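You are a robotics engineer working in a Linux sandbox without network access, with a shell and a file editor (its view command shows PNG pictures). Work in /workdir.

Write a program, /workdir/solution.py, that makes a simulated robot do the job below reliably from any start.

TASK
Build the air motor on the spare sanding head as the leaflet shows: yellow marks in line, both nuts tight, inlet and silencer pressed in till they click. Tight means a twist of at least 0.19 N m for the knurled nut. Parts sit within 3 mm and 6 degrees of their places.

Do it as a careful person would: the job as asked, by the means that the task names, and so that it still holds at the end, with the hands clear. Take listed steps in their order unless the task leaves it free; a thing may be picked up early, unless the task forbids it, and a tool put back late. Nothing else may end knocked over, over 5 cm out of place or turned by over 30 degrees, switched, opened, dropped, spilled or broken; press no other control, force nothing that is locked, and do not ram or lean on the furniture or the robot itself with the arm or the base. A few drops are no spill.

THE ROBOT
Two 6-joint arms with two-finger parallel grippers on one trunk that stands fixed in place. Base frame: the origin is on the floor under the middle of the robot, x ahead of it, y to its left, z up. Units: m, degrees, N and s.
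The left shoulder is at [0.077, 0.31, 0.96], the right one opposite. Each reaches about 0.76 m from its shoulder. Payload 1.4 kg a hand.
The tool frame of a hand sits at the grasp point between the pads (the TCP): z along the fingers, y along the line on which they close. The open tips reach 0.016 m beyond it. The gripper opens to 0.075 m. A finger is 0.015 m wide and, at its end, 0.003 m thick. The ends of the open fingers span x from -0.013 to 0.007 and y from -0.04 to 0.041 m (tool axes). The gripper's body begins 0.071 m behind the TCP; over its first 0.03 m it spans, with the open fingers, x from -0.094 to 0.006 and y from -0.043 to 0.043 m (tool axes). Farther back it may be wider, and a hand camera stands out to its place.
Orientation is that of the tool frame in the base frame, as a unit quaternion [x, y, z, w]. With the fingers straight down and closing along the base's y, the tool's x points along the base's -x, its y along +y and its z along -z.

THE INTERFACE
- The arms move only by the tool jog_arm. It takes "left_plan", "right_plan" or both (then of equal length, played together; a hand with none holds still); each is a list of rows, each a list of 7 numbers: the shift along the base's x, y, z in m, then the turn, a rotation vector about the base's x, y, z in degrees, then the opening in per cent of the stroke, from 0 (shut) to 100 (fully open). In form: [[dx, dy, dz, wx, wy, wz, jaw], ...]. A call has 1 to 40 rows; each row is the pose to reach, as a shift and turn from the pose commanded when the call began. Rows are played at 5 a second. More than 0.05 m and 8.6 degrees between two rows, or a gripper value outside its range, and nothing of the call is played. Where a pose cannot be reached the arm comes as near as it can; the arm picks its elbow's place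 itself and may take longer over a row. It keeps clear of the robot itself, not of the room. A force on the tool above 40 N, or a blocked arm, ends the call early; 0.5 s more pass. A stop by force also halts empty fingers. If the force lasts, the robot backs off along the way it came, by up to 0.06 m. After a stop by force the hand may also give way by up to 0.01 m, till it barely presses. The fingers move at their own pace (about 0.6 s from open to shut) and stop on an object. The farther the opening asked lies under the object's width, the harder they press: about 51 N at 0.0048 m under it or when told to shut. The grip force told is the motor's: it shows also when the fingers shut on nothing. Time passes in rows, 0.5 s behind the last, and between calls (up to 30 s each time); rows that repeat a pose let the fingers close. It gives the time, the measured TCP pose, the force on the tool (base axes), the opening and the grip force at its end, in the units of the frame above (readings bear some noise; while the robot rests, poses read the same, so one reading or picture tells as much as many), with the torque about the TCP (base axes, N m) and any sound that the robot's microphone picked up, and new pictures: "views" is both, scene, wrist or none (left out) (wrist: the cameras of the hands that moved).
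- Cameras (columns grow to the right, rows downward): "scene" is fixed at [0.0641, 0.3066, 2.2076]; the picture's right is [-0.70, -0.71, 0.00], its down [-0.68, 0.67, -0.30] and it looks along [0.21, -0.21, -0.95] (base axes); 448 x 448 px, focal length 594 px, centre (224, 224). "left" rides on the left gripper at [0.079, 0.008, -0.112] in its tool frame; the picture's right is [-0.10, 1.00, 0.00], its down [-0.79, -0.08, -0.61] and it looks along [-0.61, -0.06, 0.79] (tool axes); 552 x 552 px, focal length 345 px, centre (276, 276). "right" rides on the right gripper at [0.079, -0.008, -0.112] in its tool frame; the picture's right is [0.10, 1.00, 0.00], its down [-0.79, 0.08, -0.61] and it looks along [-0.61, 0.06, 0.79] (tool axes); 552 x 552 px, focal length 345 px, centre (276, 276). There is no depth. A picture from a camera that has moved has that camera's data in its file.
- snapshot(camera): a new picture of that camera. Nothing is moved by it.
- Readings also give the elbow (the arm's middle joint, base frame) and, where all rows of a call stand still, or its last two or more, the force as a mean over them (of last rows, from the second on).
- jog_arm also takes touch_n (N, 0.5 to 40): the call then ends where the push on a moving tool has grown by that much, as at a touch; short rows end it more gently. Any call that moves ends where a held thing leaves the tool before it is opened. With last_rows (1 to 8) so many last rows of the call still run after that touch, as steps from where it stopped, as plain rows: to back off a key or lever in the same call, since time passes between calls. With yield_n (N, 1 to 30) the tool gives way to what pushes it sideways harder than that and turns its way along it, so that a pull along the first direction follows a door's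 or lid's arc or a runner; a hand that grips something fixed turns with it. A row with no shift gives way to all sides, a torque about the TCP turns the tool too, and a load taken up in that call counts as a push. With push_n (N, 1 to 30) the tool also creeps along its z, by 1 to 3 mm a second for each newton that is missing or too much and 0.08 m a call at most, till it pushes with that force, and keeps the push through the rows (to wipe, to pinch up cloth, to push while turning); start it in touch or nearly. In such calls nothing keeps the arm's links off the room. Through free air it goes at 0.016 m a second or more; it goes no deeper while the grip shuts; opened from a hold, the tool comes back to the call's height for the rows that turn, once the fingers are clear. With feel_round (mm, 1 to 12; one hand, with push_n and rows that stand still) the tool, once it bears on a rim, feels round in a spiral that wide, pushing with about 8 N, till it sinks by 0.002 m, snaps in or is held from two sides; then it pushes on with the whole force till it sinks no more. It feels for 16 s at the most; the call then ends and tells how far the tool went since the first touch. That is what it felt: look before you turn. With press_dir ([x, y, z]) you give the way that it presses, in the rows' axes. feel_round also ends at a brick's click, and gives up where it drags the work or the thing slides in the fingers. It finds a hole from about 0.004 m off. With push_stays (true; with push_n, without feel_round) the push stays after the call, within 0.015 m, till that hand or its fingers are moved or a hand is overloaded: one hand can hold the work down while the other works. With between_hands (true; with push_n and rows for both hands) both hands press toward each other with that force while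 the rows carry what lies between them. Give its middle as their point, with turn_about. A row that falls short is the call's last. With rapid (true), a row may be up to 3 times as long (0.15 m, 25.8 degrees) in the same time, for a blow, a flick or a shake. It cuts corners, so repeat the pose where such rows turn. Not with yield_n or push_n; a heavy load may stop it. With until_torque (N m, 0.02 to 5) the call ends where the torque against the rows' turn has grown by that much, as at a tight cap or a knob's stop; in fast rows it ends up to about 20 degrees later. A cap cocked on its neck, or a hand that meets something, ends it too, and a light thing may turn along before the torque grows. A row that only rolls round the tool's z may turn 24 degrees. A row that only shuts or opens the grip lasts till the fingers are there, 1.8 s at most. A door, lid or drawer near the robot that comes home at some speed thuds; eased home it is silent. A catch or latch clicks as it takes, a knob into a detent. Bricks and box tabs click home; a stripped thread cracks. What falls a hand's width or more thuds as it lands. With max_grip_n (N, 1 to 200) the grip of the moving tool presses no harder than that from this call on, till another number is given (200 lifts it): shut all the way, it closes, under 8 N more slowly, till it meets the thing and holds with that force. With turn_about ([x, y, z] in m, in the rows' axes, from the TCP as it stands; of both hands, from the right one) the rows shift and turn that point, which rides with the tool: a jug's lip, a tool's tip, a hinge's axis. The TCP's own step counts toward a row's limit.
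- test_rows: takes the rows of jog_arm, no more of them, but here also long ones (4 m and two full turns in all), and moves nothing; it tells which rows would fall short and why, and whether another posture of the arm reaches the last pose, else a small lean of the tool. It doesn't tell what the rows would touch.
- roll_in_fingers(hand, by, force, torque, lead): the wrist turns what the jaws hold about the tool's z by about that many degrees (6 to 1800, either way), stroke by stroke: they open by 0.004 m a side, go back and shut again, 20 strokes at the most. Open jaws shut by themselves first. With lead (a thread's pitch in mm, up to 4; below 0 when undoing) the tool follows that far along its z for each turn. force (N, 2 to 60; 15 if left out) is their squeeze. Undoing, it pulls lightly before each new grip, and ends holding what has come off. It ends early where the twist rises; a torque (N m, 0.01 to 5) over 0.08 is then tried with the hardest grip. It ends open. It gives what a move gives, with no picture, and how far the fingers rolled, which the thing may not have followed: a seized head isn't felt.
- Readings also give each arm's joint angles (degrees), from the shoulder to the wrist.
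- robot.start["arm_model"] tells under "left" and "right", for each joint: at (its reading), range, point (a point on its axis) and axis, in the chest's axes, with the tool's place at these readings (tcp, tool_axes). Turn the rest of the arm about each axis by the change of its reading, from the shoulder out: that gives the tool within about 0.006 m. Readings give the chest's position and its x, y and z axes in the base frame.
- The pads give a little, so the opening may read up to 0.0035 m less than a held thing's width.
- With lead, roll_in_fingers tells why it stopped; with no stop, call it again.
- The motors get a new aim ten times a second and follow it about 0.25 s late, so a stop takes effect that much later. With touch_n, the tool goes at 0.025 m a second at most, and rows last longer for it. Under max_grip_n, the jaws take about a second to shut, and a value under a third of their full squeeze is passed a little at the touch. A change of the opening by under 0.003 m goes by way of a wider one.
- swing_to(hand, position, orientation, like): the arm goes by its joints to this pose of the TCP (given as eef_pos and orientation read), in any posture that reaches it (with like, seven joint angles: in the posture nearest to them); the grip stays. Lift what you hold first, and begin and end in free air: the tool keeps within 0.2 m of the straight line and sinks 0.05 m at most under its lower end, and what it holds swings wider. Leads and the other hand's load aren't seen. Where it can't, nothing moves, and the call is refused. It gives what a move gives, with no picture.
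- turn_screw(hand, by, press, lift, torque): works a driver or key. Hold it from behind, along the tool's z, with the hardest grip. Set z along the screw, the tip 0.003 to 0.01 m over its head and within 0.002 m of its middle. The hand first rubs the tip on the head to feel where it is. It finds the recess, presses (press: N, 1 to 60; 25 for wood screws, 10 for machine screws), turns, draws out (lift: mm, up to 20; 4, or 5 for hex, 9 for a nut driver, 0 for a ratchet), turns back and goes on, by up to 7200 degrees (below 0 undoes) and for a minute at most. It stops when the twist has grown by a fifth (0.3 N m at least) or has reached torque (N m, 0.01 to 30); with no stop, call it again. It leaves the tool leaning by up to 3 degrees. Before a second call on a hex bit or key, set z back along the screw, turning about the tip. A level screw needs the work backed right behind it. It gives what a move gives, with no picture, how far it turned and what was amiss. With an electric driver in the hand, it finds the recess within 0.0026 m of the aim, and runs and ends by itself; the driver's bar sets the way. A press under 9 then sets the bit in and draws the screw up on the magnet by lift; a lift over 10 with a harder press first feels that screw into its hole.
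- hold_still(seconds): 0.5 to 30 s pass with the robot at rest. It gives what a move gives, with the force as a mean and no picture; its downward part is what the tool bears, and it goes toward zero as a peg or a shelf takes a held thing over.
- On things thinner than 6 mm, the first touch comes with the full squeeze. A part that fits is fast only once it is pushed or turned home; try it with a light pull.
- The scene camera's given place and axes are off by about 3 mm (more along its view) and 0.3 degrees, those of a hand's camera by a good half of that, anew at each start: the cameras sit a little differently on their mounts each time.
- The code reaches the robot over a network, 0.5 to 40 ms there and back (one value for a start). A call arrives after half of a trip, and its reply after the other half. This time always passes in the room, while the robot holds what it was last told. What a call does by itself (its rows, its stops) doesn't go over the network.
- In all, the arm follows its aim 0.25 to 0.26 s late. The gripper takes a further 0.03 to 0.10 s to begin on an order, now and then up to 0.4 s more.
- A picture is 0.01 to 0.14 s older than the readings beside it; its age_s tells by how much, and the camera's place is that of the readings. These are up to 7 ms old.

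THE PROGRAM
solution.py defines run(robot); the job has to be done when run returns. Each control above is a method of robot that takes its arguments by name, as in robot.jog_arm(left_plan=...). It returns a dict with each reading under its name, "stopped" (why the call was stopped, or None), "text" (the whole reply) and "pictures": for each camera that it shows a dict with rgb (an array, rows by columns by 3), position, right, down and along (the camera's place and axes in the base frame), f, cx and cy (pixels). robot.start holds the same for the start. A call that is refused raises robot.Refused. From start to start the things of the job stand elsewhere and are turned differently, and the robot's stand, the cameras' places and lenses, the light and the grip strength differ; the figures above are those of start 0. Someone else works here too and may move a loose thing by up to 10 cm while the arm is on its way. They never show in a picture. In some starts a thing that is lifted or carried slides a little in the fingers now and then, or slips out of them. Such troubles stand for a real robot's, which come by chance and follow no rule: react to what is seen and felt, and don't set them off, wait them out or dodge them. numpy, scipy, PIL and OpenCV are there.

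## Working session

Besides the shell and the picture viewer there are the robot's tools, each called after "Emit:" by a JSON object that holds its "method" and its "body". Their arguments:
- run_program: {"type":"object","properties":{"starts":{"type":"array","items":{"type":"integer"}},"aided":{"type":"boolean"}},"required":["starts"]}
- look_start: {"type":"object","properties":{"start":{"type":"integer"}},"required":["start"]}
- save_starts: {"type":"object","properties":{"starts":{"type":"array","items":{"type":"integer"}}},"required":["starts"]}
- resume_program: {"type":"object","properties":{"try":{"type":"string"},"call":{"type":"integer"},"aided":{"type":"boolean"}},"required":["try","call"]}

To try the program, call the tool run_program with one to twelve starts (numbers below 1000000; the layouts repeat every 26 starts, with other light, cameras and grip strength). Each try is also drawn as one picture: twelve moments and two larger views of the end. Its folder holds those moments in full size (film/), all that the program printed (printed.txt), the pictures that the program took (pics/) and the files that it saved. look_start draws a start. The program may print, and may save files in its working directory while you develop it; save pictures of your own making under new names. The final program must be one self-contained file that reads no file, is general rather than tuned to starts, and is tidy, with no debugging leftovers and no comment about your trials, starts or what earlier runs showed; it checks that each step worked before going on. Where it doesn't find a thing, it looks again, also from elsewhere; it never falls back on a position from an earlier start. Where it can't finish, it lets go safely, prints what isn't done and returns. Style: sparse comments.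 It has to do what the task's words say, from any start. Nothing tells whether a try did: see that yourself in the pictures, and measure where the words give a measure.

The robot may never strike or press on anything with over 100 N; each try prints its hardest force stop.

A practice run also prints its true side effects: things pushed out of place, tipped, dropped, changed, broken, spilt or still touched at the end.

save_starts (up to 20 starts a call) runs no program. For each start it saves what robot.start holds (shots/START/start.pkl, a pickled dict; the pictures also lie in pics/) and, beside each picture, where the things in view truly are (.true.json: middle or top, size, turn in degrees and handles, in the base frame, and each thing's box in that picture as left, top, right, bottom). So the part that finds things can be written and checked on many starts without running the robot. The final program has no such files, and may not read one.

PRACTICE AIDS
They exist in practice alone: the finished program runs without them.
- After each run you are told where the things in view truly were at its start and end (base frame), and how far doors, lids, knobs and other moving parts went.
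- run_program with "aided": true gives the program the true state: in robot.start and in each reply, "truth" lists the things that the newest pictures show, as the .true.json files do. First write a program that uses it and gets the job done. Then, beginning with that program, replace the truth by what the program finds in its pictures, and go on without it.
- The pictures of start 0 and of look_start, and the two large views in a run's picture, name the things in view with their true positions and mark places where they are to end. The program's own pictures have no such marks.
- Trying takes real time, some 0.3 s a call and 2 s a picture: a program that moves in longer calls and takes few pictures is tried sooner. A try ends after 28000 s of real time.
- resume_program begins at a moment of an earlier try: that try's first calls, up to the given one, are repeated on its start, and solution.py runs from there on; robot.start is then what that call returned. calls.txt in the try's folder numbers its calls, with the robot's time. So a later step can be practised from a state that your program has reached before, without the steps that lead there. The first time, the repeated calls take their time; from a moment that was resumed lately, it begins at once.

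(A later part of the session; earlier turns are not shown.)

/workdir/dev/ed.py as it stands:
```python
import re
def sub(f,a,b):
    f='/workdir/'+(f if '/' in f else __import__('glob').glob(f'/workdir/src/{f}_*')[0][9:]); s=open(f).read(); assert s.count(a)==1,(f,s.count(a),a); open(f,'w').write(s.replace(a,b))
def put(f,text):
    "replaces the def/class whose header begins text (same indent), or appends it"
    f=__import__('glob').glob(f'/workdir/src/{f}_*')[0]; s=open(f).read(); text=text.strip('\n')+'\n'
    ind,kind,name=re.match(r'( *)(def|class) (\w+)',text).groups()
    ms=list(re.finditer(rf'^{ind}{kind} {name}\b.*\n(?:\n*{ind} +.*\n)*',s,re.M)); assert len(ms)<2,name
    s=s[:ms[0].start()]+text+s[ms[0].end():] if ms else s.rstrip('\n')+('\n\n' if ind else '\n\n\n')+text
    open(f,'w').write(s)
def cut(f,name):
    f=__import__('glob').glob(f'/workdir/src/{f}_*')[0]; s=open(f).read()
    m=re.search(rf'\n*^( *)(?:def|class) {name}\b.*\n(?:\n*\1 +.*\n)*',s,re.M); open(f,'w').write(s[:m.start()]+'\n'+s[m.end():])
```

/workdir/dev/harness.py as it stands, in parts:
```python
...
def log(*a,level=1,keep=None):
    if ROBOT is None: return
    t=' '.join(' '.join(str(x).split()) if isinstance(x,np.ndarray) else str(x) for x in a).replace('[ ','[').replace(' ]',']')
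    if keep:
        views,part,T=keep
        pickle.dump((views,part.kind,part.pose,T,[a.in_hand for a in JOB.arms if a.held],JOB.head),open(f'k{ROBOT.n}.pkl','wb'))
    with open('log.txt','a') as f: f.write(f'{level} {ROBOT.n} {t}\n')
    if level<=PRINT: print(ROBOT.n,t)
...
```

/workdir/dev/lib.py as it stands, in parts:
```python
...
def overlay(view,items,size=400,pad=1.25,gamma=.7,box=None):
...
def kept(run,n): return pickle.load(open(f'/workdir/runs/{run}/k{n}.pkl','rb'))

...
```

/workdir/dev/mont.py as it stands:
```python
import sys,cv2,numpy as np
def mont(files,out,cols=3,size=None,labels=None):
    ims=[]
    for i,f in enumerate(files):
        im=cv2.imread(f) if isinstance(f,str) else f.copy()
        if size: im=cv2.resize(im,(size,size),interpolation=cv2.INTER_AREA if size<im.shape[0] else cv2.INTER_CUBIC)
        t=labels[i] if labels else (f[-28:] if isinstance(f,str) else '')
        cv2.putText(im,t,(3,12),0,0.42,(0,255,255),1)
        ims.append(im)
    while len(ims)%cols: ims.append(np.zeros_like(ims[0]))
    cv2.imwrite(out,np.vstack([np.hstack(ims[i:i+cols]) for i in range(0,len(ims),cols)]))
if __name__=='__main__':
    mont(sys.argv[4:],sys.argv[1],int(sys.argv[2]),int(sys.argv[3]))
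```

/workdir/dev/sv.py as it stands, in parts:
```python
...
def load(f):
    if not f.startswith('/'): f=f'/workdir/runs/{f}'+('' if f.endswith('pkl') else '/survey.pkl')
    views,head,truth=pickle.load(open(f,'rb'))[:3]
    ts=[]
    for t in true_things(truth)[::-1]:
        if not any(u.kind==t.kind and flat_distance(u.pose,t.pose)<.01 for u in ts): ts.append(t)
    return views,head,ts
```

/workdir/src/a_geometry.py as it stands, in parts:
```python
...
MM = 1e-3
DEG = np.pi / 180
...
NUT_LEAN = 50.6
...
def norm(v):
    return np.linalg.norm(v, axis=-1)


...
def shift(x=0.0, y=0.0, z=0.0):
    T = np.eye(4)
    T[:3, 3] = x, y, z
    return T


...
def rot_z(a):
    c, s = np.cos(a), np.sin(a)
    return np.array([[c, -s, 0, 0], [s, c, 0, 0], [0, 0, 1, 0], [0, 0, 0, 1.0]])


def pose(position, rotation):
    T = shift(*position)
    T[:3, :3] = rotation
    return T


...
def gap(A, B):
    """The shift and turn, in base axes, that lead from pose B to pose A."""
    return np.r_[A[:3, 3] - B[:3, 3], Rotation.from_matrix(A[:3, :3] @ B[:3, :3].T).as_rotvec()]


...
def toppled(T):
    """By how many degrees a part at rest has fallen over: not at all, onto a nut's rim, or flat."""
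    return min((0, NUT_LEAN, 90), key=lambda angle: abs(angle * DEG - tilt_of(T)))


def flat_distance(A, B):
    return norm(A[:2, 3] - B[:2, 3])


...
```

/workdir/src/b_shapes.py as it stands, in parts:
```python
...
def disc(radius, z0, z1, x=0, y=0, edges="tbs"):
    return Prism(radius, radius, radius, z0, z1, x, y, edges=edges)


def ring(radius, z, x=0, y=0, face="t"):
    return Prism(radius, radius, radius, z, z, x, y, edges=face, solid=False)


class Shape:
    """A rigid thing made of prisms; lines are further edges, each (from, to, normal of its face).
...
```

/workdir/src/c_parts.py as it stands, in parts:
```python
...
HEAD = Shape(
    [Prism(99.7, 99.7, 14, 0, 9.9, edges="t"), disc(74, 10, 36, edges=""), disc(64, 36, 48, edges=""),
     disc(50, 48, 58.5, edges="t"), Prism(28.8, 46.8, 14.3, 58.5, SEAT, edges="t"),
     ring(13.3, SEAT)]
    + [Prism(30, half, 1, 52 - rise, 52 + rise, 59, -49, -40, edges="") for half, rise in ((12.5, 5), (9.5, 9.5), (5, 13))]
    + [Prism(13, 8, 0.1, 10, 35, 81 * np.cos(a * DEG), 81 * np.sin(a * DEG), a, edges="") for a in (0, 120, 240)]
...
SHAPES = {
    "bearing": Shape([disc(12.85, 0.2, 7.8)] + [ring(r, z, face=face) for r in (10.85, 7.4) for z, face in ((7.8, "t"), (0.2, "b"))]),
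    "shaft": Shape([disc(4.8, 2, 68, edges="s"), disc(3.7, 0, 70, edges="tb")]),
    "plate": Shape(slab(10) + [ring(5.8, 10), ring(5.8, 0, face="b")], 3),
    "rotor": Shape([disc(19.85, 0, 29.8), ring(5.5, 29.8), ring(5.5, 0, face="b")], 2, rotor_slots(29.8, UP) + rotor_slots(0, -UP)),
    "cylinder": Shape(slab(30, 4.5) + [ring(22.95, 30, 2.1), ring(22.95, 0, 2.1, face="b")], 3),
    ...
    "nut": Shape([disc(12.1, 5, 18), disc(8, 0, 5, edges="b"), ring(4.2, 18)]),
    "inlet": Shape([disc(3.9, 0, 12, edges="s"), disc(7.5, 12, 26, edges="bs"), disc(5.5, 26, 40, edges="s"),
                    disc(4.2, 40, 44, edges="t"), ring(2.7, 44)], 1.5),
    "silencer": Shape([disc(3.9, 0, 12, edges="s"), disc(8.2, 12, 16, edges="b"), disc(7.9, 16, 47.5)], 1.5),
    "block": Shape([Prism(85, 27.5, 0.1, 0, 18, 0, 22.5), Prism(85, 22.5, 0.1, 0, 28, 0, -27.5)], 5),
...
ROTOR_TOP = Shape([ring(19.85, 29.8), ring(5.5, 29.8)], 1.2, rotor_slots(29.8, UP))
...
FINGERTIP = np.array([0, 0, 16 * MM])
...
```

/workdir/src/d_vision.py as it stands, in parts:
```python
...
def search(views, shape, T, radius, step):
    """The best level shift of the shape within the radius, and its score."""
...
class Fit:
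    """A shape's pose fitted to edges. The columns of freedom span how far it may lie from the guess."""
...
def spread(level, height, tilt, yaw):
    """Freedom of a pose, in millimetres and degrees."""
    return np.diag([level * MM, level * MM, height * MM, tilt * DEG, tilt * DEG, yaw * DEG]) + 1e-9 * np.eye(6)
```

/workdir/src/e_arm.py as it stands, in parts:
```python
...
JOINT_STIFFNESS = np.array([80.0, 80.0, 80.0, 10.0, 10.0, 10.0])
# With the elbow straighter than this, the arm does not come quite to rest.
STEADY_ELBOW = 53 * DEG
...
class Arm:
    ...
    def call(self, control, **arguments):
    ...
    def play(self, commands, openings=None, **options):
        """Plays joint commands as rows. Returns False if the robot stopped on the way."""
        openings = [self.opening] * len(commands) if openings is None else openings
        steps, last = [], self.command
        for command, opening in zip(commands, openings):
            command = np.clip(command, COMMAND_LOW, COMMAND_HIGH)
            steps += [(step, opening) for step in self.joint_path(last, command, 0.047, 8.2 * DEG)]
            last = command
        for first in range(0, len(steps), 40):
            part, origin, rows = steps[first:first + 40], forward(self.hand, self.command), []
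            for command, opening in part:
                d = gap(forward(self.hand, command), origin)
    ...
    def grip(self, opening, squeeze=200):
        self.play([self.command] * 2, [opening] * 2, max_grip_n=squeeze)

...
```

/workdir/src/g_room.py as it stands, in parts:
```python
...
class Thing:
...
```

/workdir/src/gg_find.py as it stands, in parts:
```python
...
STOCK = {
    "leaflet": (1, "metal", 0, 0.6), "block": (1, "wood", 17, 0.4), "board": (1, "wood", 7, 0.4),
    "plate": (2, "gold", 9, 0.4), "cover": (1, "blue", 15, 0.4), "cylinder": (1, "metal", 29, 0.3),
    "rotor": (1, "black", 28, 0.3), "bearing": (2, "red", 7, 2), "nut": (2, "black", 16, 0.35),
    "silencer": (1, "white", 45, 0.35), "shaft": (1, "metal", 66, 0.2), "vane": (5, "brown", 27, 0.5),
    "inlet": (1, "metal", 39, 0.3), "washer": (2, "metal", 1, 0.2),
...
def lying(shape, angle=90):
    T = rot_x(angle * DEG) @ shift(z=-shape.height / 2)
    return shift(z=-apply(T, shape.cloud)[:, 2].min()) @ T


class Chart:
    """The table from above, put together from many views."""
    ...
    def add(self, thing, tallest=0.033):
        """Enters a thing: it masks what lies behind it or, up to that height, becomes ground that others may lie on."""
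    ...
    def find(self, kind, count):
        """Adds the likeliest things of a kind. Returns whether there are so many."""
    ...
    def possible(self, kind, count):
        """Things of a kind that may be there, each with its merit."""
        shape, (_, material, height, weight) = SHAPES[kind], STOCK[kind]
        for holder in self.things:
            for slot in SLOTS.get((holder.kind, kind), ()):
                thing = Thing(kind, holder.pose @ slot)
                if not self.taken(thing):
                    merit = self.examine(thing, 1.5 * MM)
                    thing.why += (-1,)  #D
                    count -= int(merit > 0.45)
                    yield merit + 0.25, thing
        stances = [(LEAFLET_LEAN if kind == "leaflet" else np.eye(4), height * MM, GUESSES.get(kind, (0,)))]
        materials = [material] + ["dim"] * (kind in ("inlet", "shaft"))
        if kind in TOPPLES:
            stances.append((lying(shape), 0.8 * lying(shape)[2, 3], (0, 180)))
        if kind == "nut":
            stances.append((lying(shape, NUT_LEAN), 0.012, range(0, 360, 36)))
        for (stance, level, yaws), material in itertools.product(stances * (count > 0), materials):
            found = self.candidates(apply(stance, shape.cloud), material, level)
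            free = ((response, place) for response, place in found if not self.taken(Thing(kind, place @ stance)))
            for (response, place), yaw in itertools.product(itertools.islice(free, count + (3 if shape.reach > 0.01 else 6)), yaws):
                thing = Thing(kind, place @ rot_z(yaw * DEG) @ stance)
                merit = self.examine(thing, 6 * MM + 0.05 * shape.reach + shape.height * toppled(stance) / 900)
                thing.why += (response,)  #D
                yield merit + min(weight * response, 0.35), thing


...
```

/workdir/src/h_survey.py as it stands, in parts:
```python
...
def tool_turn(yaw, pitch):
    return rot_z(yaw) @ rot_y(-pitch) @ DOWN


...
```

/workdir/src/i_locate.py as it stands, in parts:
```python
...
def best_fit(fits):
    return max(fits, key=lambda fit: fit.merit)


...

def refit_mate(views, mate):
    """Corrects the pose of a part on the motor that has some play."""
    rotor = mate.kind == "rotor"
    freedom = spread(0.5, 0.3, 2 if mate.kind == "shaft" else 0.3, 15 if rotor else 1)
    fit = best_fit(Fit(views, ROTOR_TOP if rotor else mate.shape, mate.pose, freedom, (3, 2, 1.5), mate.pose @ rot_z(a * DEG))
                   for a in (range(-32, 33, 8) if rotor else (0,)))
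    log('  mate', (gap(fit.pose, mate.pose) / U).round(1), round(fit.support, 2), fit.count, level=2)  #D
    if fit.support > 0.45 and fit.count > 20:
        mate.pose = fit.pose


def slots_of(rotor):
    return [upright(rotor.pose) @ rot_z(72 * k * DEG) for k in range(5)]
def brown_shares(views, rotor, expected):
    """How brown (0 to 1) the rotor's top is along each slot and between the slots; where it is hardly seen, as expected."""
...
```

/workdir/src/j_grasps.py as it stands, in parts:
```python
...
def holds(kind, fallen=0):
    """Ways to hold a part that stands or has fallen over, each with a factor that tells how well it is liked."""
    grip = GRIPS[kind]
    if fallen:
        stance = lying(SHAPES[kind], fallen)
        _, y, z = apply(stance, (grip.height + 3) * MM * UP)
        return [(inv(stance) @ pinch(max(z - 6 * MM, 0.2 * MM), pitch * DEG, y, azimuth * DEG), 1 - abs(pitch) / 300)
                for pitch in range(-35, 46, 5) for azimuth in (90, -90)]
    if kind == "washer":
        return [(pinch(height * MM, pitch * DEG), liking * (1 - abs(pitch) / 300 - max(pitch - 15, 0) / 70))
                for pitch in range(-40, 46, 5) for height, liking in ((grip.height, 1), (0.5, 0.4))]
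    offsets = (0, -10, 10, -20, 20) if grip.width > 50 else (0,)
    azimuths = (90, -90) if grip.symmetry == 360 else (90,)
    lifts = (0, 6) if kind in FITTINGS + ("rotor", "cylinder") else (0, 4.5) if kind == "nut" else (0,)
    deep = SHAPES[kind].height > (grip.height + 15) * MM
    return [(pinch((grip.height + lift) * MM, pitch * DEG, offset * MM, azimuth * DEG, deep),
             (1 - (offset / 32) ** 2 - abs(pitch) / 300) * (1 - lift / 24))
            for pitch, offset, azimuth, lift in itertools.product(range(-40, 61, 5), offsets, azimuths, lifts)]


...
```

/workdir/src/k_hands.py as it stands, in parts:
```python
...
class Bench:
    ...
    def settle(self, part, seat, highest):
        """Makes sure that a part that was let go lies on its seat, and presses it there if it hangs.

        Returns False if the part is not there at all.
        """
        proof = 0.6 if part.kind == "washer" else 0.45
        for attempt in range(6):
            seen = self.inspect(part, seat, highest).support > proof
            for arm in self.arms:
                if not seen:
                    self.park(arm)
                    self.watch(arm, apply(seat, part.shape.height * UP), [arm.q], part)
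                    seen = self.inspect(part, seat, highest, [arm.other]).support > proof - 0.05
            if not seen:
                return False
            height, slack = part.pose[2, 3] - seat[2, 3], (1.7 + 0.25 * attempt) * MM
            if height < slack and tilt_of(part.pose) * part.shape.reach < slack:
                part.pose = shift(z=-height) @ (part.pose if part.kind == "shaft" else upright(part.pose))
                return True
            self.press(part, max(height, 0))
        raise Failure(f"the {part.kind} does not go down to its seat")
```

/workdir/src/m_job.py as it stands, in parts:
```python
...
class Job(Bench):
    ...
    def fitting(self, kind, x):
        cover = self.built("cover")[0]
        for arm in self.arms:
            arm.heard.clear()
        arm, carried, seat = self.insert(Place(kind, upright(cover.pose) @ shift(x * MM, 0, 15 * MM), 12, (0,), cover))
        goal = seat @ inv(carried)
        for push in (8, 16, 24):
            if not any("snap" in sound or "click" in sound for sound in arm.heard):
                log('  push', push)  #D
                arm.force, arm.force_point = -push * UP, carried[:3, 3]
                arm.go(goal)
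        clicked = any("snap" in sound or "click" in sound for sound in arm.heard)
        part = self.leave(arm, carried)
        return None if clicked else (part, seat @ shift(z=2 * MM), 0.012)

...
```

View /workdir/view/a.png

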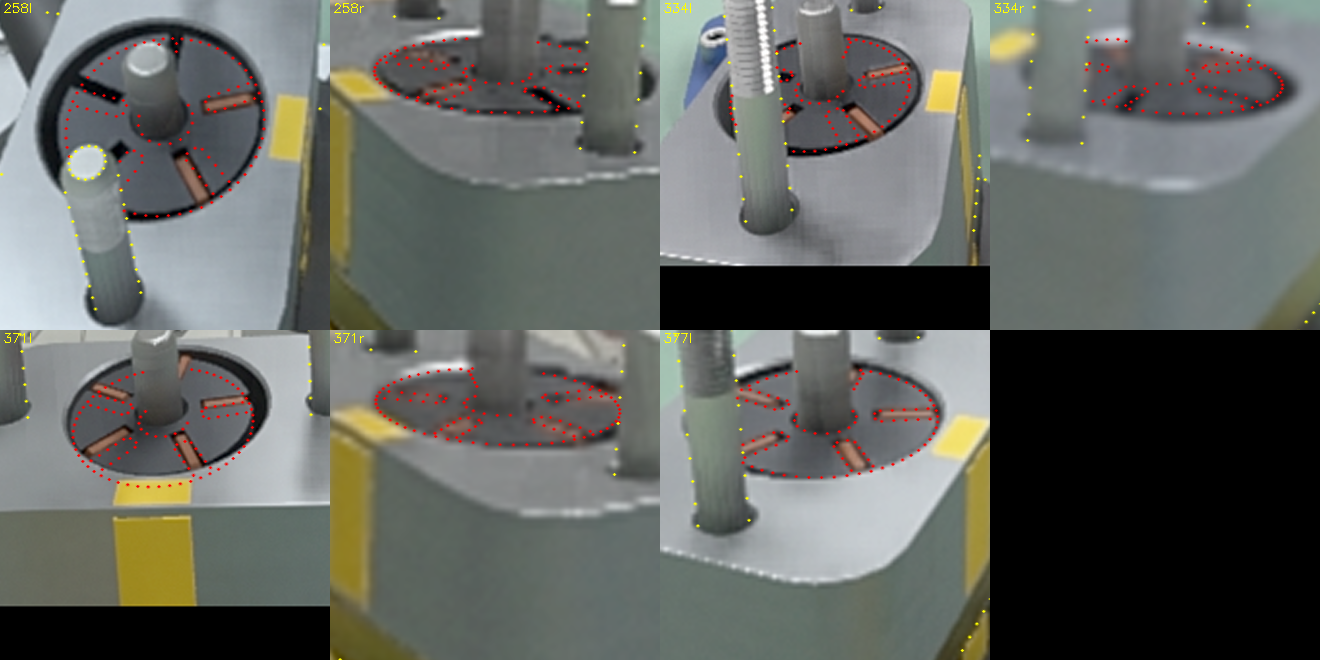

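```bash
cd /workdir/dev; for a in "79 2(4[0-9]|5[0-8])" "84 3(2[0-9]|3[0-4])" "106 3(6[0-9]|7[0-7])"; do set -- $a; grep -E "^2 $2 +camera" ../runs/037_start$1/log.txt | cut -c1-100; echo; done; cat > t.py <<'E'
from lib import *
ims=[]
for run,n in (('037_start79',258),('037_start84',334),('037_start106',371)):
    views,kind,T0,T,_,H=kept(run,n); ims.append(overlay(views[0],[(HEAD,H),(SHAPES[kind],T)],600,box=(276,200,230)))
mont(ims,'/workdir/view/a.png',3)
E
python3 t.py
```

```text
2 243    camera l [0.3 0.6 0. 0. -0. 0.1] 0.88 173 2
2 244    camera r [0.7 -0.6 0. -0.1 0. -0.1] 0.83 259 5
2 247    camera l [0.6 0.2 0.3 0. -0.1 0.] 0.86 158 1
2 248    camera r [0.8 -0.6 0.1 -0.1 0. -0.1] 0.83 250 5
2 250    camera l [0.1 0.6 0.6 -0. 0.1 0.1] 0.82 186 3
2 251    camera r [0.7 -0.7 0.3 -0.1 0. -0.1] 0.83 226 5
2 255    camera l [0.1 0.5 0.4 -0. 0.1 0.2] 0.85 191 3
2 256    camera r [0.7 -0.7 0.2 -0.1 0. -0.1] 0.85 259 5
2 257    camera l [0.4 0.3 0.4 -0. 0.1 0.2] 0.83 190 3
2 258    camera r [0.7 -0.6 0.2 -0.1 0. -0.1] 0.84 260 5

2 320    camera r [0.1 -0.3 -0.4 -0.1 0.1 -0.] 0.69 292 5
2 323    camera l [0.1 -0.5 0.4 -0. -0.1 0.] 0.76 121 0
2 324    camera r [0.2 -0.4 -0.4 -0.2 0.1 -0.] 0.71 290 5
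2 326    camera l [-0.4 0.3 0.1 -0. 0.1 0.1] 0.83 112 3
2 327    camera r [0.2 -0.6 -0.3 -0.2 0.1 -0.1] 0.74 292 5
2 331    camera l [-0.8 0.2 -0.7 0.1 0.2 0.] 0.75 102 2
2 332    camera r [0.1 -0.4 -0.4 -0.3 0.1 -0.] 0.64 292 5
2 333    camera l [0.4 -0.9 -0.2 -0.1 -0. 0.] 0.88 96 2
2 334    camera r [0.2 -0.5 -0.4 -0.3 0.1 -0.1] 0.65 292 5

2 360    camera l [-0.6 -1.6 0.4 -0.1 -0. -0.1] 0.76 144 0
2 361    camera r [-0.3 0.2 0.3 0. 0. 0.1] 0.81 257 5
2 363    camera l [-0.8 -1.4 -0. -0.1 0. -0.1] 0.81 124 0
2 364    camera r [-0.4 0.1 0.4 -0. -0. 0.1] 0.83 256 5
2 368    camera l [-1.1 -1.5 -1.2 -0. 0.1 -0.1] 0.88 90 0
2 369    camera r [-0.4 -0. 0.3 0. -0. 0.1] 0.83 280 5
2 370    camera l [-0. -2.8 -0.5 -0.1 -0. -0.1] 0.52 92 0
2 371    camera r [-0.4 0. 0.3 0. -0. 0.1] 0.84 280 5
2 377    camera l [-0.6 -2. 0.7 -0.1 -0.1 -0.1] 0.8 248 5
```

View /workdir/view/a.png

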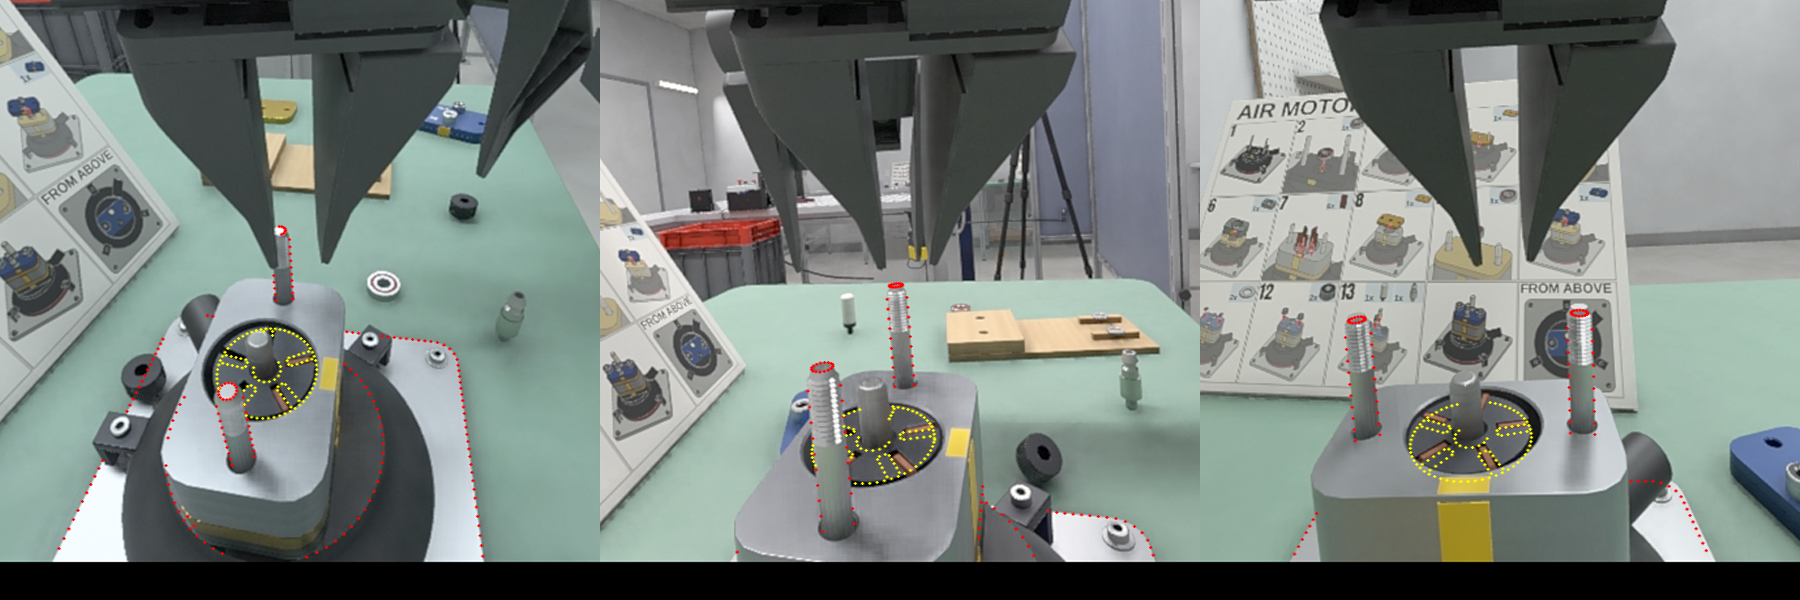

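```bash
cd /workdir/dev; cat > rr.py <<'E'
from lib import *
def new(views,mate):
    starts=[mate.pose@rot_z(a*DEG) for a in range(-32,33,8)]
    starts=sorted((search(views,ROTOR_TOP,T,3*MM,0.5*MM) for T in starts),key=lambda f:-f[1])[:3]
    return best_fit(Fit(views,ROTOR_TOP,mate.pose,spread(1.2,.3,.3,15),(3,2,1.5),T) for T,_ in starts)
def old(views,mate):
    return best_fit(Fit(views,ROTOR_TOP,mate.pose,spread(.5,.3,.3,15),(3,2,1.5),mate.pose@rot_z(a*DEG)) for a in range(-32,33,8))
A=[]
for d in sorted(glob.glob('/workdir/runs/037_start*')):
    run=d.split('/')[-1]
    for l in open(d+'/log.txt'):
        w=l.split()
        if len(w)>3 and w[2]=='rotor' and w[0]=='1':
            views,kind,T0,T,_,H=kept(run,w[1]); m=Thing('rotor',T); row=[]
            for f in (old,new):
                t=time.time(); fit=f(views,m); t=time.time()-t; ins,bet=brown_shares(views,Thing('rotor',fit.pose),[.45]*5); row+=[fit.support,np.abs(ins-.45).min(),bet.max(),flat_distance(fit.pose,H)/MM,t]
            A.append(row)
            if min(row[1],row[6])<.25 or abs(row[0]-row[5])>.06: print(run,w[1],np.round(row,2))
print(np.percentile(A,[0,10,50,90,100],axis=0).round(2))
E
python3 rr.py; cat /tmp/plan_before.txt | grep -c "^[0-9]"
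```

```text
037_start106 253 [0.81 0.03 0.05 0.37 0.25 0.81 0.03 0.05 0.35 0.16]
037_start106 278 [0.71 0.   0.04 0.75 0.24 0.7  0.   0.03 0.74 0.16]
037_start106 305 [0.79 0.12 0.03 1.28 0.23 0.8  0.12 0.03 1.28 0.17]
037_start106 337 [0.75 0.06 0.1  0.73 0.23 0.74 0.06 0.1  0.75 0.16]
037_start106 371 [0.46 0.   0.21 1.11 0.25 0.54 0.02 0.15 2.33 0.17]
037_start106 377 [0.88 0.05 0.05 1.33 0.13 0.89 0.04 0.05 1.37 0.09]
037_start107 331 [0.76 0.   0.07 0.54 0.25 0.75 0.   0.07 0.55 0.18]
037_start107 358 [0.67 0.   0.03 1.47 0.25 0.76 0.   0.03 0.77 0.17]
037_start107 385 [0.65 0.01 0.01 1.3  0.25 0.7  0.06 0.01 1.4  0.18]
037_start107 409 [0.67 0.   0.04 1.46 0.25 0.68 0.   0.03 1.43 0.17]
037_start78 216 [0.85 0.12 0.06 0.93 0.25 0.85 0.12 0.06 1.04 0.18]
037_start78 243 [0.8  0.   0.14 0.66 0.26 0.8  0.   0.14 0.68 0.18]
037_start78 269 [0.84 0.02 0.11 0.53 0.24 0.84 0.01 0.11 0.56 0.17]
037_start78 301 [0.85 0.   0.11 0.43 0.25 0.85 0.   0.11 0.41 0.18]
037_start79 231 [0.7  0.   0.11 0.66 0.25 0.7  0.   0.11 0.64 0.17]
037_start79 258 [0.57 0.17 0.17 0.86 0.26 0.7  0.02 0.17 1.24 0.18]
037_start79 264 [0.84 0.14 0.09 1.17 0.13 0.84 0.14 0.09 1.2  0.09]
037_start79 334 [0.75 0.   0.16 1.08 0.25 0.76 0.   0.16 1.07 0.17]
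037_start79 359 [0.7  0.   0.17 0.88 0.26 0.7  0.   0.17 0.83 0.18]
037_start84 253 [0.7  0.   0.04 0.62 0.25 0.69 0.   0.05 0.65 0.17]
037_start84 308 [0.69 0.13 0.12 0.74 0.24 0.69 0.13 0.12 0.75 0.16]
037_start84 334 [0.43 0.13 0.08 0.94 0.25 0.58 0.14 0.04 0.42 0.18]
037_start84 402 [0.43 0.11 0.06 0.41 0.26 0.57 0.11 0.08 0.4  0.18]
037_start85 220 [0.8  0.07 0.02 1.13 0.26 0.79 0.07 0.02 1.12 0.18]
037_start85 251 [0.74 0.06 0.11 0.99 0.26 0.73 0.06 0.11 1.01 0.18]
037_start85 278 [0.75 0.03 0.08 0.79 0.25 0.75 0.03 0.08 0.84 0.16]
037_start85 304 [0.76 0.02 0.02 0.37 0.25 0.76 0.02 0.01 0.44 0.16]
037_start86 255 [0.79 0.15 0.12 1.07 0.25 0.74 0.11 0.12 1.08 0.17]
037_start86 280 [0.67 0.   0.13 1.01 0.25 0.7  0.   0.14 0.96 0.18]
037_start86 307 [0.66 0.   0.14 1.36 0.25 0.66 0.   0.14 1.32 0.18]
037_start86 331 [0.67 0.   0.14 1.27 0.27 0.67 0.   0.14 1.23 0.18]
037_start87 262 [0.79 0.   0.09 0.74 0.26 0.78 0.   0.09 0.74 0.18]
037_start87 294 [0.82 0.   0.02 0.52 0.26 0.8  0.   0.02 0.55 0.18]
037_start87 326 [0.81 0.11 0.05 1.09 0.26 0.81 0.11 0.05 1.19 0.18]
037_start87 367 [0.8  0.   0.06 1.18 0.26 0.79 0.   0.06 1.2  0.18]
037_start87 420 [0.7  0.   0.11 0.93 0.25 0.71 0.01 0.12 1.1  0.18]
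037_start90 230 [0.78 0.   0.07 0.45 0.26 0.78 0.   0.07 0.44 0.18]
037_start90 257 [0.78 0.03 0.15 1.26 0.26 0.79 0.03 0.15 1.31 0.18]
037_start90 289 [0.72 0.16 0.14 1.03 0.26 0.71 0.16 0.14 1.03 0.19]
037_start90 316 [0.71 0.09 0.06 1.15 0.25 0.7  0.09 0.05 1.19 0.18]
037_start94 226 [0.69 0.   0.1  0.14 0.27 0.68 0.   0.1  0.01 0.18]
037_start94 259 [0.7  0.01 0.07 0.45 0.26 0.7  0.01 0.07 0.49 0.18]
037_start94 285 [0.82 0.   0.1  0.7  0.26 0.82 0.   0.1  0.8  0.18]
037_start94 312 [0.74 0.   0.07 0.36 0.27 0.74 0.   0.07 0.4  0.17]
037_start94 337 [0.73 0.06 0.09 0.6  0.27 0.74 0.06 0.09 0.59 0.19]
037_start95 240 [0.78 0.   0.12 0.95 0.27 0.78 0.   0.12 0.92 0.19]
037_start95 267 [0.79 0.   0.08 1.03 0.26 0.8  0.   0.08 1.   0.19]
037_start95 293 [0.79 0.   0.08 0.8  0.26 0.79 0.   0.08 0.76 0.19]
037_start95 331 [0.79 0.   0.1  0.91 0.27 0.79 0.   0.1  0.91 0.19]
037_start98 216 [0.72 0.   0.1  0.57 0.26 0.73 0.   0.1  0.58 0.17]
037_start98 246 [0.73 0.03 0.09 1.17 0.26 0.72 0.03 0.09 1.2  0.17]
037_start98 272 [0.69 0.   0.08 0.27 0.24 0.69 0.   0.07 0.28 0.17]
037_start98 354 [0.86 0.   0.03 0.29 0.14 0.86 0.   0.03 0.26 0.09]
037_start98 403 [0.87 0.   0.04 0.28 0.14 0.89 0.   0.04 0.27 0.1 ]
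[[0.43 0.   0.01 0.14 0.13 0.54 0.   0.01 0.01 0.09]
 [0.67 0.   0.02 0.37 0.23 0.68 0.   0.02 0.37 0.16]
 [0.75 0.02 0.08 0.87 0.25 0.75 0.02 0.08 0.82 0.18]
 [0.84 0.31 0.14 1.3  0.27 0.84 0.31 0.14 1.32 0.19]
 [0.88 0.44 0.21 1.59 0.27 0.89 0.44 0.17 2.33 0.19]]
11
```

```bash
cd /workdir/dev; cat > e1.py <<'E'
from ed import *
sub('c','''Shape([disc(3.9, 0, 12, edges="s"), disc(7.5, 12, 26, edges="bs"), disc(5.5, 26, 40, edges="s"),
                    disc(4.2, 40, 44, edges="t"), ring(2.7, 44)], 1.5)''','''Shape([disc(3.8, 0.2, 10, edges="bs"), disc(7.4, 10, 26), disc(5.9, 26, 32, edges="ts"), disc(5.7, 36.5, 39, edges="s"),
                    disc(4, 32, 44, edges="t"), ring(2.65, 44)], 1.5)''')
sub('c','''Shape([disc(3.9, 0, 12, edges="s"), disc(8.2, 12, 16, edges="b"), disc(7.9, 16, 47.5)], 1.5)''','''Shape([disc(3.7, 0.3, 10, edges="bs"), disc(7.9, 10, 15), disc(7.9, 15, 46, edges="ts"), disc(6, 46, 48, edges="t")], 1.5)''')
sub('m','shift(x * MM, 0, 15 * MM), 12, (0,), cover)','shift(x * MM, 0, 16 * MM), 11, (0,), cover)')
sub('m','seat @ shift(z=2 * MM), 0.012)','seat @ shift(z=MM), 0.012)')
put('i','''
def refit_mate(views, mate):
    """Corrects the pose of a part on the motor that has some play."""
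    if mate.kind == "rotor":
        found = sorted((search(views, ROTOR_TOP, mate.pose @ rot_z(a * DEG), 3 * MM, 0.5 * MM) for a in range(-32, 33, 8)), key=lambda f: -f[1])
        fit = best_fit(Fit(views, ROTOR_TOP, mate.pose, spread(1.2, 0.3, 0.3, 15), (3, 2, 1.5), T) for T, _ in found[:3])
    else:
        fit = Fit(views, mate.shape, mate.pose, spread(0.5, 0.3, 2 if mate.kind == "shaft" else 0.3, 1), (3, 2, 1.5))
    log('  mate', (gap(fit.pose, mate.pose) / U).round(1), round(fit.support, 2), fit.count, level=2)  #D
    if fit.support > 0.45 and fit.count > 20:
        mate.pose = fit.pose
''')
put('j','''
def pinch(height, pitch, offset=0.0, azimuth=np.pi / 2, inset=3.5):
    """The tool's pose, in a part's frame, with the lowest corner of the fingertips at that height.

    Leaning fingers reach so many millimetres farther, which keeps the part's axis well within their pads.
    """
    along = inset * MM * np.clip(pitch / (25 * DEG), -1, 1)
    lift = 6 * MM * np.sin(abs(pitch)) - along * np.sin(pitch)
    return shift(0, offset, height + lift) @ tool_turn(azimuth, pitch) @ shift(-along, 0, -FINGERTIP[2])
''')
sub('j','''    deep = SHAPES[kind].height > (grip.height + 15) * MM
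''','''    inset = {"shaft": 7.5, "silencer": 7, "inlet": 5}.get(kind, 3.5)
''')
sub('j','azimuth * DEG, deep)','azimuth * DEG, inset)')
sub('e','''                return False
        return True
''','''                return False
        if self.reading[2] < STEADY_ELBOW - 6 * DEG and np.abs(self.reading - begin).max() > DEG:
            self.call(self.robot.hold_still, seconds=1.5)
        return True
''')
sub('e','steps, last = [], self.command','steps, last, begin = [], self.command, self.reading')
sub('e','the arm does not come quite to rest.','the arm is slow to come to rest.')
E
python3 e1.py; grep -n "deep" ../src/*.py; grep -n "toppled" ../src/*.py | cut -c1-170; cat ../src/jj_rake.py; cat det.py dr.py sv.py
```

```text
../src/a_geometry.py:108:def toppled(T):
../src/g_room.py:26:        wide = 1.6 if self.kind in FITTINGS and not self.built and not toppled(self.pose) else 1
../src/gg_find.py:139:        views, angular = self.witnesses(thing), thing.kind not in ROUND or toppled(T) > 0
../src/gg_find.py:197:                merit = self.examine(thing, 6 * MM + 0.05 * shape.reach + shape.height * toppled(stance) / 900)
../src/i_locate.py:9:    wide, angular = radius > 8 * MM, part.kind not in ROUND or toppled(part.pose) > 0
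../src/j_grasps.py:26:    if toppled(T):
../src/jj_rake.py:7:    return any(liking * best_pick(space, kind, T, hold).score > floor for hold, liking in holds(kind, toppled(T)))
../src/m_job.py:22:        return direct_grasp(self.part.kind, T, [(score, self.spaces[space.arm], hold) for score, space, hold in self.scores(toppled(T))])
../src/m_job.py:139:                 for space in option.spaces.values() for hold, liking in holds(part.kind, toppled(part.pose))]
../src/m_job.py:246:                    log('DETOUR', kind, part.pose[:3, 3].round(3), stop.pose[:2, 3].round(2), toppled(stop.pose), first.arm.hand, round(first.score, 2
# ---------------------------------------------------------------- drawing far parts nearer

RAKE_REACH, RAKE_GAP, SUPPORT_RADIUS = 0.762, 9 * MM, 0.035


def graspable(space, kind, T, floor):
    return any(liking * best_pick(space, kind, T, hold).score > floor for hold, liking in holds(kind, toppled(T)))


def rake_goal(space, part, room):
    """The nearest pose in which the part can be grasped, with a clear lane to it; None if there is no such lane."""
    here, half_width = part.pose[:3, 3], GRIPS[part.kind].width / 2 * MM
    for step in sorted(box(range(-200, 41, 15), range(-195, 200, 15), (0,)), key=norm):
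        T = shift(*(here + step)) @ rot_z(heading(space.arm, here + step) + np.pi / 2)
        if (distance_from(space.arm, here + step) < 0.635 and room(here + np.outer(np.linspace(0.2, 1, 9), step)) > half_width + 0.012
                and room(apply(T, part.shape.cloud[::9])) > 0.015 and graspable(space, part.kind, T, 1.0)):
            return T
    return None


def pulls(arm, part, goal, room):
    """Straight pulls (from, to) against the part's rims; those come first that slide it nearest to the goal."""
    outline, normals = part.shape.solids[0].outline(9 * MM)
    hooks = [(point, normal, 0.06) for point, normal in zip(outline, normals)]
    for bore in (p for p in part.shape.prisms if not p.solid and p.radius > 0.02 and p.z0 > 0):
        hooks += [(point, -normal, 0.12) for point, normal in zip(*bore.outline(6 * MM))]
    found, out = [], unit((part.pose[:3, 3] - arm_base(arm.hand)) * [1, 1, 0])
    tightest = min(0.01, room(apply(part.pose, outline)) - MM)
    for (point, normal, longest), angle in itertools.product(hooks, (-20, 0, 20)):
        T, start = part.pose, apply(part.pose, point + RAKE_GAP * normal)
        way = -(T @ rot_z(angle * DEG))[:3, :3] @ normal
        if way @ out > (0.3 if GRIPS[part.kind].symmetry else -0.6) or distance_from(arm, start) > RAKE_REACH:
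            continue
        for length in np.arange(5 * MM, longest, 5 * MM):
            lever = T[:3, :3] @ point
            step = 5 * MM * (SUPPORT_RADIUS ** 2 * way + lever * (lever @ way)) / (SUPPORT_RADIUS ** 2 + lever @ lever)
            T = nudged(T, np.r_[step, np.cross(lever, step) / SUPPORT_RADIUS ** 2])
            if way @ T[:3, :3] @ normal > -0.85 or room(apply(T, outline)) < tightest:
                break
            left = np.hypot(flat_distance(T, goal), 0.05 * wrap(yaw_of(T) - yaw_of(goal), np.pi) * bool(GRIPS[part.kind].symmetry))
            found.append((left, start, start + (RAKE_GAP + length) * way))
            pulls.ends[(*found[-1][2],)] = T  #D
    return [pull[1:] for pull in sorted(found, key=lambda pull: pull[0])]
pulls.ends = {}  #D


def rake_hold(space, points):
    """How the hand, lying on its side, reaches the far points with shut fingers as steeply as it can; None if it cannot."""
    best = 0.0, None
    for pitch, side, yaw in itertools.product(range(30, 71, 5), (1, -1), (12, -5, 30)):
        hold = tool_turn(heading(space.arm, points[0]) - side * yaw * DEG, pitch * DEG) @ rot_z(side * np.pi / 2) @ shift(*-FINGERTIP)
        postures = [space.arm.inverse(shift(*point) @ hold) for point in points]
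        score = min(STEADY_ELBOW, *(q[2] for q in postures)) / DEG - pitch / 5
        if score > best[0] and min(map(space.arm.margin, postures)) > 0:
            clear = min(space.clearance(q, 0, footing=True) for q in postures)
            best = max(best, ((score + 20 * min(clear - 1.2, 0)) * (clear > 0.5), hold), key=lambda option: option[0])
    return best[1]
"det.py [kinds] files: runs the detector on saved surveys"
from sv import *
def match(t,ts):
    c=[u for u in ts if u.kind==t.kind]
    if not c: return None,None
    u=min(c,key=lambda u:norm(u.middle-t.middle)); sym=GRIPS[t.kind].symmetry if t.kind in GRIPS else 360
    return (t.middle-u.middle)/MM,(wrap(yaw_of(t.pose)-yaw_of(u.pose),sym*DEG)/DEG if sym else 0)
def one(f):
    views,head,ts=load(f); t0=time.time(); C=Chart(views); C.add(Thing('head',head,HEAD)); out=[]
    A=[]
    for k in STOCK: C.find(k,STOCK[k][0]); A+=C.all
    off=np.median([d for d,a in [match(t,ts) for t in C.things] if d is not None],0)
    for m,t in A:
        d,a=match(t,ts); out.append((f,t.kind,m,t in C.things,None if d is None else d-off,a,t.why,t.pose,getattr(t,'mark',0)))
    return out,time.time()-t0,C.grid[C.table][:,1].max()-head[1,3]
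if __name__=='__main__':
    import multiprocessing as mp
    R=mp.Pool(2).map(one,sys.argv[1:] or survey_files()); pickle.dump(R,open('det.pkl','wb')); print(np.round([r[1] for r in R]),np.round([r[2] for r in R],3))
from lib import *
R=[x for r in pickle.load(open('det.pkl','rb')) for x in r[0]]
good=lambda x:x[4] is not None and norm(x[4])<(50 if x[1]=='leaflet' else 9) and abs(x[5])<15 and (tilt_of(x[7])<1.2)
for k in STOCK:
    X=[x for x in R if x[1]==k]; T=[x for x in X if x[3] and good(x)]; F=[x for x in X if x[4] is not None and norm(x[4])>50]
    p=lambda v,q=(0,10,50):np.percentile(v,q).round(2) if len(v) else '-'
    print(k,len(T),'/',STOCK[k][0]*len({x[0] for x in R}),'merit',p([x[2] for x in T]),'sup',p([x[6][1] for x in T],(0,50)),'resp',p([x[6][3] for x in T],(0,50)),'err',p([norm(x[4]) for x in T],(50,100)),'| false',p([x[2] for x in F],(90,100)),'sup',p([x[6][1] for x in F],(90,100)),'resp',p([x[6][3] for x in F],(90,100)),*(['mark',p([x[8] for x in T])] if k in MARKS else []))
    for x in [x for x in X if x[3] and not good(x) and x[4] is not None][:6]: print('    BAD',x[0].split('/')[-2] if '/' in x[0] else x[0],round(x[2],2),x[4] is not None and x[4].round(),x[5] and round(x[5]),np.round(x[6],2),x[7][:3,3].round(3),round(tilt_of(x[7])/DEG))
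    for f in {x[0] for x in R}:
        if sum(x[3] for x in X if x[0]==f)<STOCK[k][0]:
            print('    MISS',f.split('/')[-2] if '/' in f else f,[(round(x[2],2),x[4] is not None and x[4].round(),np.round(x[6],2)) for x in sorted([x for x in X if x[0]==f and not x[3]],key=lambda x:norm(x[4]) if x[4] is not None else 0)[:1]])
from lib import *
def survey_files(first=True):
    fs=sorted(glob.glob('/workdir/runs/*/survey.pkl' if first else '/workdir/runs/*/survey[0-9]*.pkl'))
    return list({f.split('start')[1]:f for f in fs}.values())
def load(f):
    if not f.startswith('/'): f=f'/workdir/runs/{f}'+('' if f.endswith('pkl') else '/survey.pkl')
    views,head,truth=pickle.load(open(f,'rb'))[:3]
    ts=[]
    for t in true_things(truth)[::-1]:
        if not any(u.kind==t.kind and flat_distance(u.pose,t.pose)<.01 for u in ts): ts.append(t)
    return views,head,ts
```

```bash
cd /workdir/dev; cat > e1.py <<'E'
from ed import *
sub('a','not at all, onto a nut\'s rim, or flat.','not at all, onto a nut\'s rim, flat, or onto its head.')
sub('a','(0, NUT_LEAN, 90)','(0, NUT_LEAN, 90, 180)')
sub('gg','toppled(T) > 0','toppled(T) % 180 > 0')
sub('i','toppled(part.pose) > 0','toppled(part.pose) % 180 > 0')
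sub('j','    if toppled(T):','    if toppled(T) % 180:')
sub('gg','stances.append((lying(shape, NUT_LEAN), 0.012, range(0, 360, 36)))','stances += [(lying(shape, NUT_LEAN), 0.012, range(0, 360, 36)), (lying(shape, 180), 0.012, (0,))]')
sub('gg','shape.height * toppled(stance) / 900','shape.height * (toppled(stance) % 180) / 900')
E
python3 e1.py; cat > t.py <<'E'
from sv import *
order=list(STOCK); kind='nut'
for f in sorted(glob.glob('/workdir/runs/037*/survey*.pkl'))+sorted(glob.glob('/workdir/runs/035*/survey6?.pkl')):
    views,head,truth,things=pickle.load(open(f,'rb'))
    if sum(t.kind=='nut' and t.built for t in things)==2: continue
    C=Chart(views)
    for t in things:
        if t.built or t.kind=='head' or order.index(t.kind)<order.index(kind): C.add(t)
    C.find(kind,2-sum(t.kind==kind for t in C.things)); o=[]
    for t in C.things:
        if t.kind==kind and not t.built: o.append([int(100*max([m for m,u in C.all if toppled(u.pose)==a and norm(u.middle-t.middle)<.012]+[0])) for a in (0,NUT_LEAN,90,180)])
    print(f[14:-4].replace('_start','/').replace('survey',''),*o,end='; ',flush=True)
E
python3 t.py
```

```text
037/106/412 [118, 81, 80, 100] [110, 75, 67, 95]; 037/106/68 [119, 72, 68, 86] [114, 83, 73, 79]; 037/107/146 [115, 85, 79, 96] [113, 78, 74, 94]; 037/107/191 [117, 84, 79, 97] [116, 78, 77, 97]; 037/107/505 [116, 78, 76, 97] [115, 86, 73, 97]; 037/107/623 [116, 78, 75, 96] [115, 86, 66, 95]; 037/107/68 [115, 68, 63, 71] [115, 77, 80, 89]; 037/107/712 [117, 87, 79, 98]; 037/78/68 [119, 78, 77, 88] [112, 78, 80, 93]; 037/79/299 [117, 75, 74, 83] [96, 71, 63, 80]; 037/79/492 [118, 76, 73, 86] [99, 51, 64, 0]; 037/79/68 [118, 73, 65, 84] [110, 65, 55, 79]; 037/79/734 [96, 62, 65, 65]; 037/79/774 [83, 63, 54, 52]; 037/79/808; 037/79/858 [104, 66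, 57, 74]; 037/84/177 [111, 70, 62, 73] [68, 95, 65, 71]; 037/84/375 [111, 69, 62, 70] [70, 92, 66, 67]; 037/84/68 [110, 74, 60, 88] [71, 63, 54, 60]; 037/85/68 [116, 71, 66, 78] [114, 79, 82, 101]; 037/86/106 [116, 81, 73, 102] [113, 74, 63, 86]; 037/86/412 [117, 83, 74, 100] [115, 73, 64, 90]; 037/86/519 [117, 82, 77, 103] [114, 71, 62, 89]; 037/86/68 [114, 65, 57, 77] [113, 82, 77, 99]; 037/87/141 [118, 79, 74, 92] [110, 77, 62, 85]; 037/87/68 [115, 67, 61, 74] [109, 78, 71, 80]; 037/90/68 [119, 73, 77, 86] [117, 78, 68, 95]; 037/94/68 [115, 71, 65, 85] [115, 80, 68, 100]; 037/95/504 [118, 71, 67, 92] [113, 77, 63, 82]; 037/95/550 [117, 72, 69, 91] [109, 77, 66, 84]; 037/95/597 [116, 73, 61, 78] [112, 73, 67, 86]; 037/95/647 [116, 72, 66, 85] [115, 73, 64, 76]; 037/95/68 [117, 78, 69, 85] [111, 74, 69, 76]; 037/95/681 [117, 72, 68, 81] [114, 71, 64, 80]; 037/95/715 [116, 73, 64, 85] [113, 74, 65, 85]; 037/95/765 [116, 71, 67, 92] [116, 75, 69, 86]; 037/95/799 [116, 72, 64, 80] [115, 72, 63, 81]; 037/95/833 [117, 74, 68, 90] [110, 74, 67, 86]; 037/95/883 [118, 71, 65, 91] [116, 76, 69, 87]; 037/95/917 [117, 71, 64, 85] [115, 73, 64, 81]; 037/98/1022; 037/98/1056; 037/98/1106; 037/98/1140; 037/98/1174; 037/98/1224; 037/98/1258; 037/98/1292; 037/98/1342; 037/98/1376; 037/98/1410; 037/98/1462; 037/98/1496; 037/98/389 [107, 72, 57, 70] [106, 70, 77, 92]; 037/98/438 [108, 70, 65, 93] [102, 74, 60, 74]; 037/98/68 [111, 74, 63, 85] [100, 73, 77, 84]; 037/98/756 [90, 74, 66, 101]; 037/98/818; 037/98/868; 037/98/902; 037/98/936; 037/98/988; 035/42/68 [117, 72, 62, 86] [115, 81, 69, 96]; 035/48/68 [112, 79, 73, 73] [105, 79, 67, 92]; 035/53/68 [115, 72, 71, 74] [107, 61, 49, 77]; 035/56/68 [115, 82, 73, 98] [113, 72, 63, 79]; 035/58/68 [115, 79, 66, 92] [70, 67, 66, 64]; 035/66/68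 [96, 65, 70, 0] [94, 69, 59, 79]; 035/70/68 [115, 79, 69, 89] [115, 71, 62, 85]; 035/73/68 [116, 80, 87, 93] [111, 77, 77, 97]; 
Still running in the background as job /tmp/bash_jobs.1000/0ca6b71b519e (pid 12300).
```

```bash
kill -- -$(cat /tmp/bash_jobs.1000/0ca6b71b519e/pid); cd /workdir/dev; grep -B3 -A3 " push " ../runs/03[57]*/log.txt | grep -E "push|slide|heard" | cut -c9-120 | head -20; grep -B4 -A1 "arms came too close" ../runs/037_start{107,84}/log.txt | grep -v "txt.4 " | cut -c9-330; grep -E "TROUB|STOCK|RAKE|DETOUR|FETCH nut" ../runs/037_start79/log.txt | tail -12 | cut -c1-150; grep "^0 582" ../runs/037_start107/log.txt | cut -c1-400
```

```text
035_start70/log.txt-1 856   slide [1.5 0.4 2.3 0. -0.6 -0.] 0
035_start70/log.txt-1 857   slide [1.5 0.9 2.3 0.2 -0.6 -0.1] 0
035_start70/log.txt-1 858   slide [1.4 0.3 2. 0.1 -0.5 -0.2] 0
035_start70/log.txt:1 858   push 8
035_start70/log.txt-0 859 heard: snap
035_start73/log.txt-1 1265   slide [-1.3 0.8 2.5 0.1 0.1 0.1] 0
035_start73/log.txt-1 1266   slide [-1.2 0.7 2.9 0. 0.1 0.2] 0
035_start73/log.txt:1 1266   push 8
035_start73/log.txt-0 1267 heard: snap
035_start73/log.txt-1 1287   slide [0.5 0.9 3. -0.2 -0.2 -0.1] 0
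035_start73/log.txt-1 1288   slide [0.7 1.3 2.6 -0.1 -0.4 0.2] 0
035_start73/log.txt:1 1288   push 8
035_start73/log.txt-0 1289 heard: snap
035_start75/log.txt-1 878   slide [0.2 0.1 2.7 0.3 -0.2 -0.] 0
035_start75/log.txt-1 879   slide [0.5 -0. 2.6 -0. -0.4 -0.] 0
035_start75/log.txt:1 879   push 8
035_start75/log.txt-0 880 heard: snap
035_start77/log.txt:1 1099   push 8
035_start77/log.txt-0 1100 heard: snap
035_start77/log.txt:1 1118   push 8
037_start107/log.txt-1 666   inspect [0.1 -0.2 -0.2 0.7 -0.6 -0.1] 0.79 183
037_start107/log.txt-0 666 STEP 16 1294 None
037_start107/log.txt-2 668    land [0.01 -0.43 0.56 -0.28 0.19 0.11] [-1.4 -0.2 0.9] q3 88
037_start107/log.txt-0 671 STOP None ['right hand out of reach, approached as far as the arm can: row 15 (row 15: the arm would meet the other arm; short by 0.002 m and 6.0 degrees)']
037_start107/log.txt:0 673 TROUBLE the arms came too close to each other
037_start107/log.txt-0 712 STOCK missing [] []

037_start84/log.txt-1 733   inspect [-0.4 0.3 0.1 -0.4 1. -0.1] 0.78 170
037_start84/log.txt-0 733 STEP 18 1599 None
037_start84/log.txt-2 735    land [-0.06 -0.18 0.37 -0.03 -0.03 0.13] [-0.8 -1.2 -0.1] q3 57
037_start84/log.txt-0 738 STOP None ['right hand out of reach, approached as far as the arm can: row 6 (row 6: the arm would meet the other arm; short by 0.001 m and 8.0 degrees)']
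037_start84/log.txt:0 740 TROUBLE the arms came too close to each other
037_start84/log.txt-0 778 STOCK missing [] []
0 492 STOCK missing [] []
0 555 FETCH nut [0.317 -0.211 0.74] left 1.81 pitch 40
0 692 FETCH nut [0.531 0.009 0.75] left 0.37 pitch -15
0 698 TROUBLE the nut is not where it was
0 734 STOCK missing [] []
0 734 FETCH nut [0.533 0.009 0.75] left 0.46 pitch 50
0 738 TROUBLE the nut is not where it was
0 774 STOCK missing [] []
0 774 TROUBLE no grasp takes the nut to its place
0 808 STOCK missing ['nut'] []
0 858 STOCK missing [] []
0 858 FETCH nut [0.527 0.009 0.75] left 0.04 pitch -15
0 582 STOP None ["right hand out of reach, approached as far as the arm can: row 1 (row 1: the arm can't take that pose from this posture; short by 0.0 m and 3.0 degrees)"]
```

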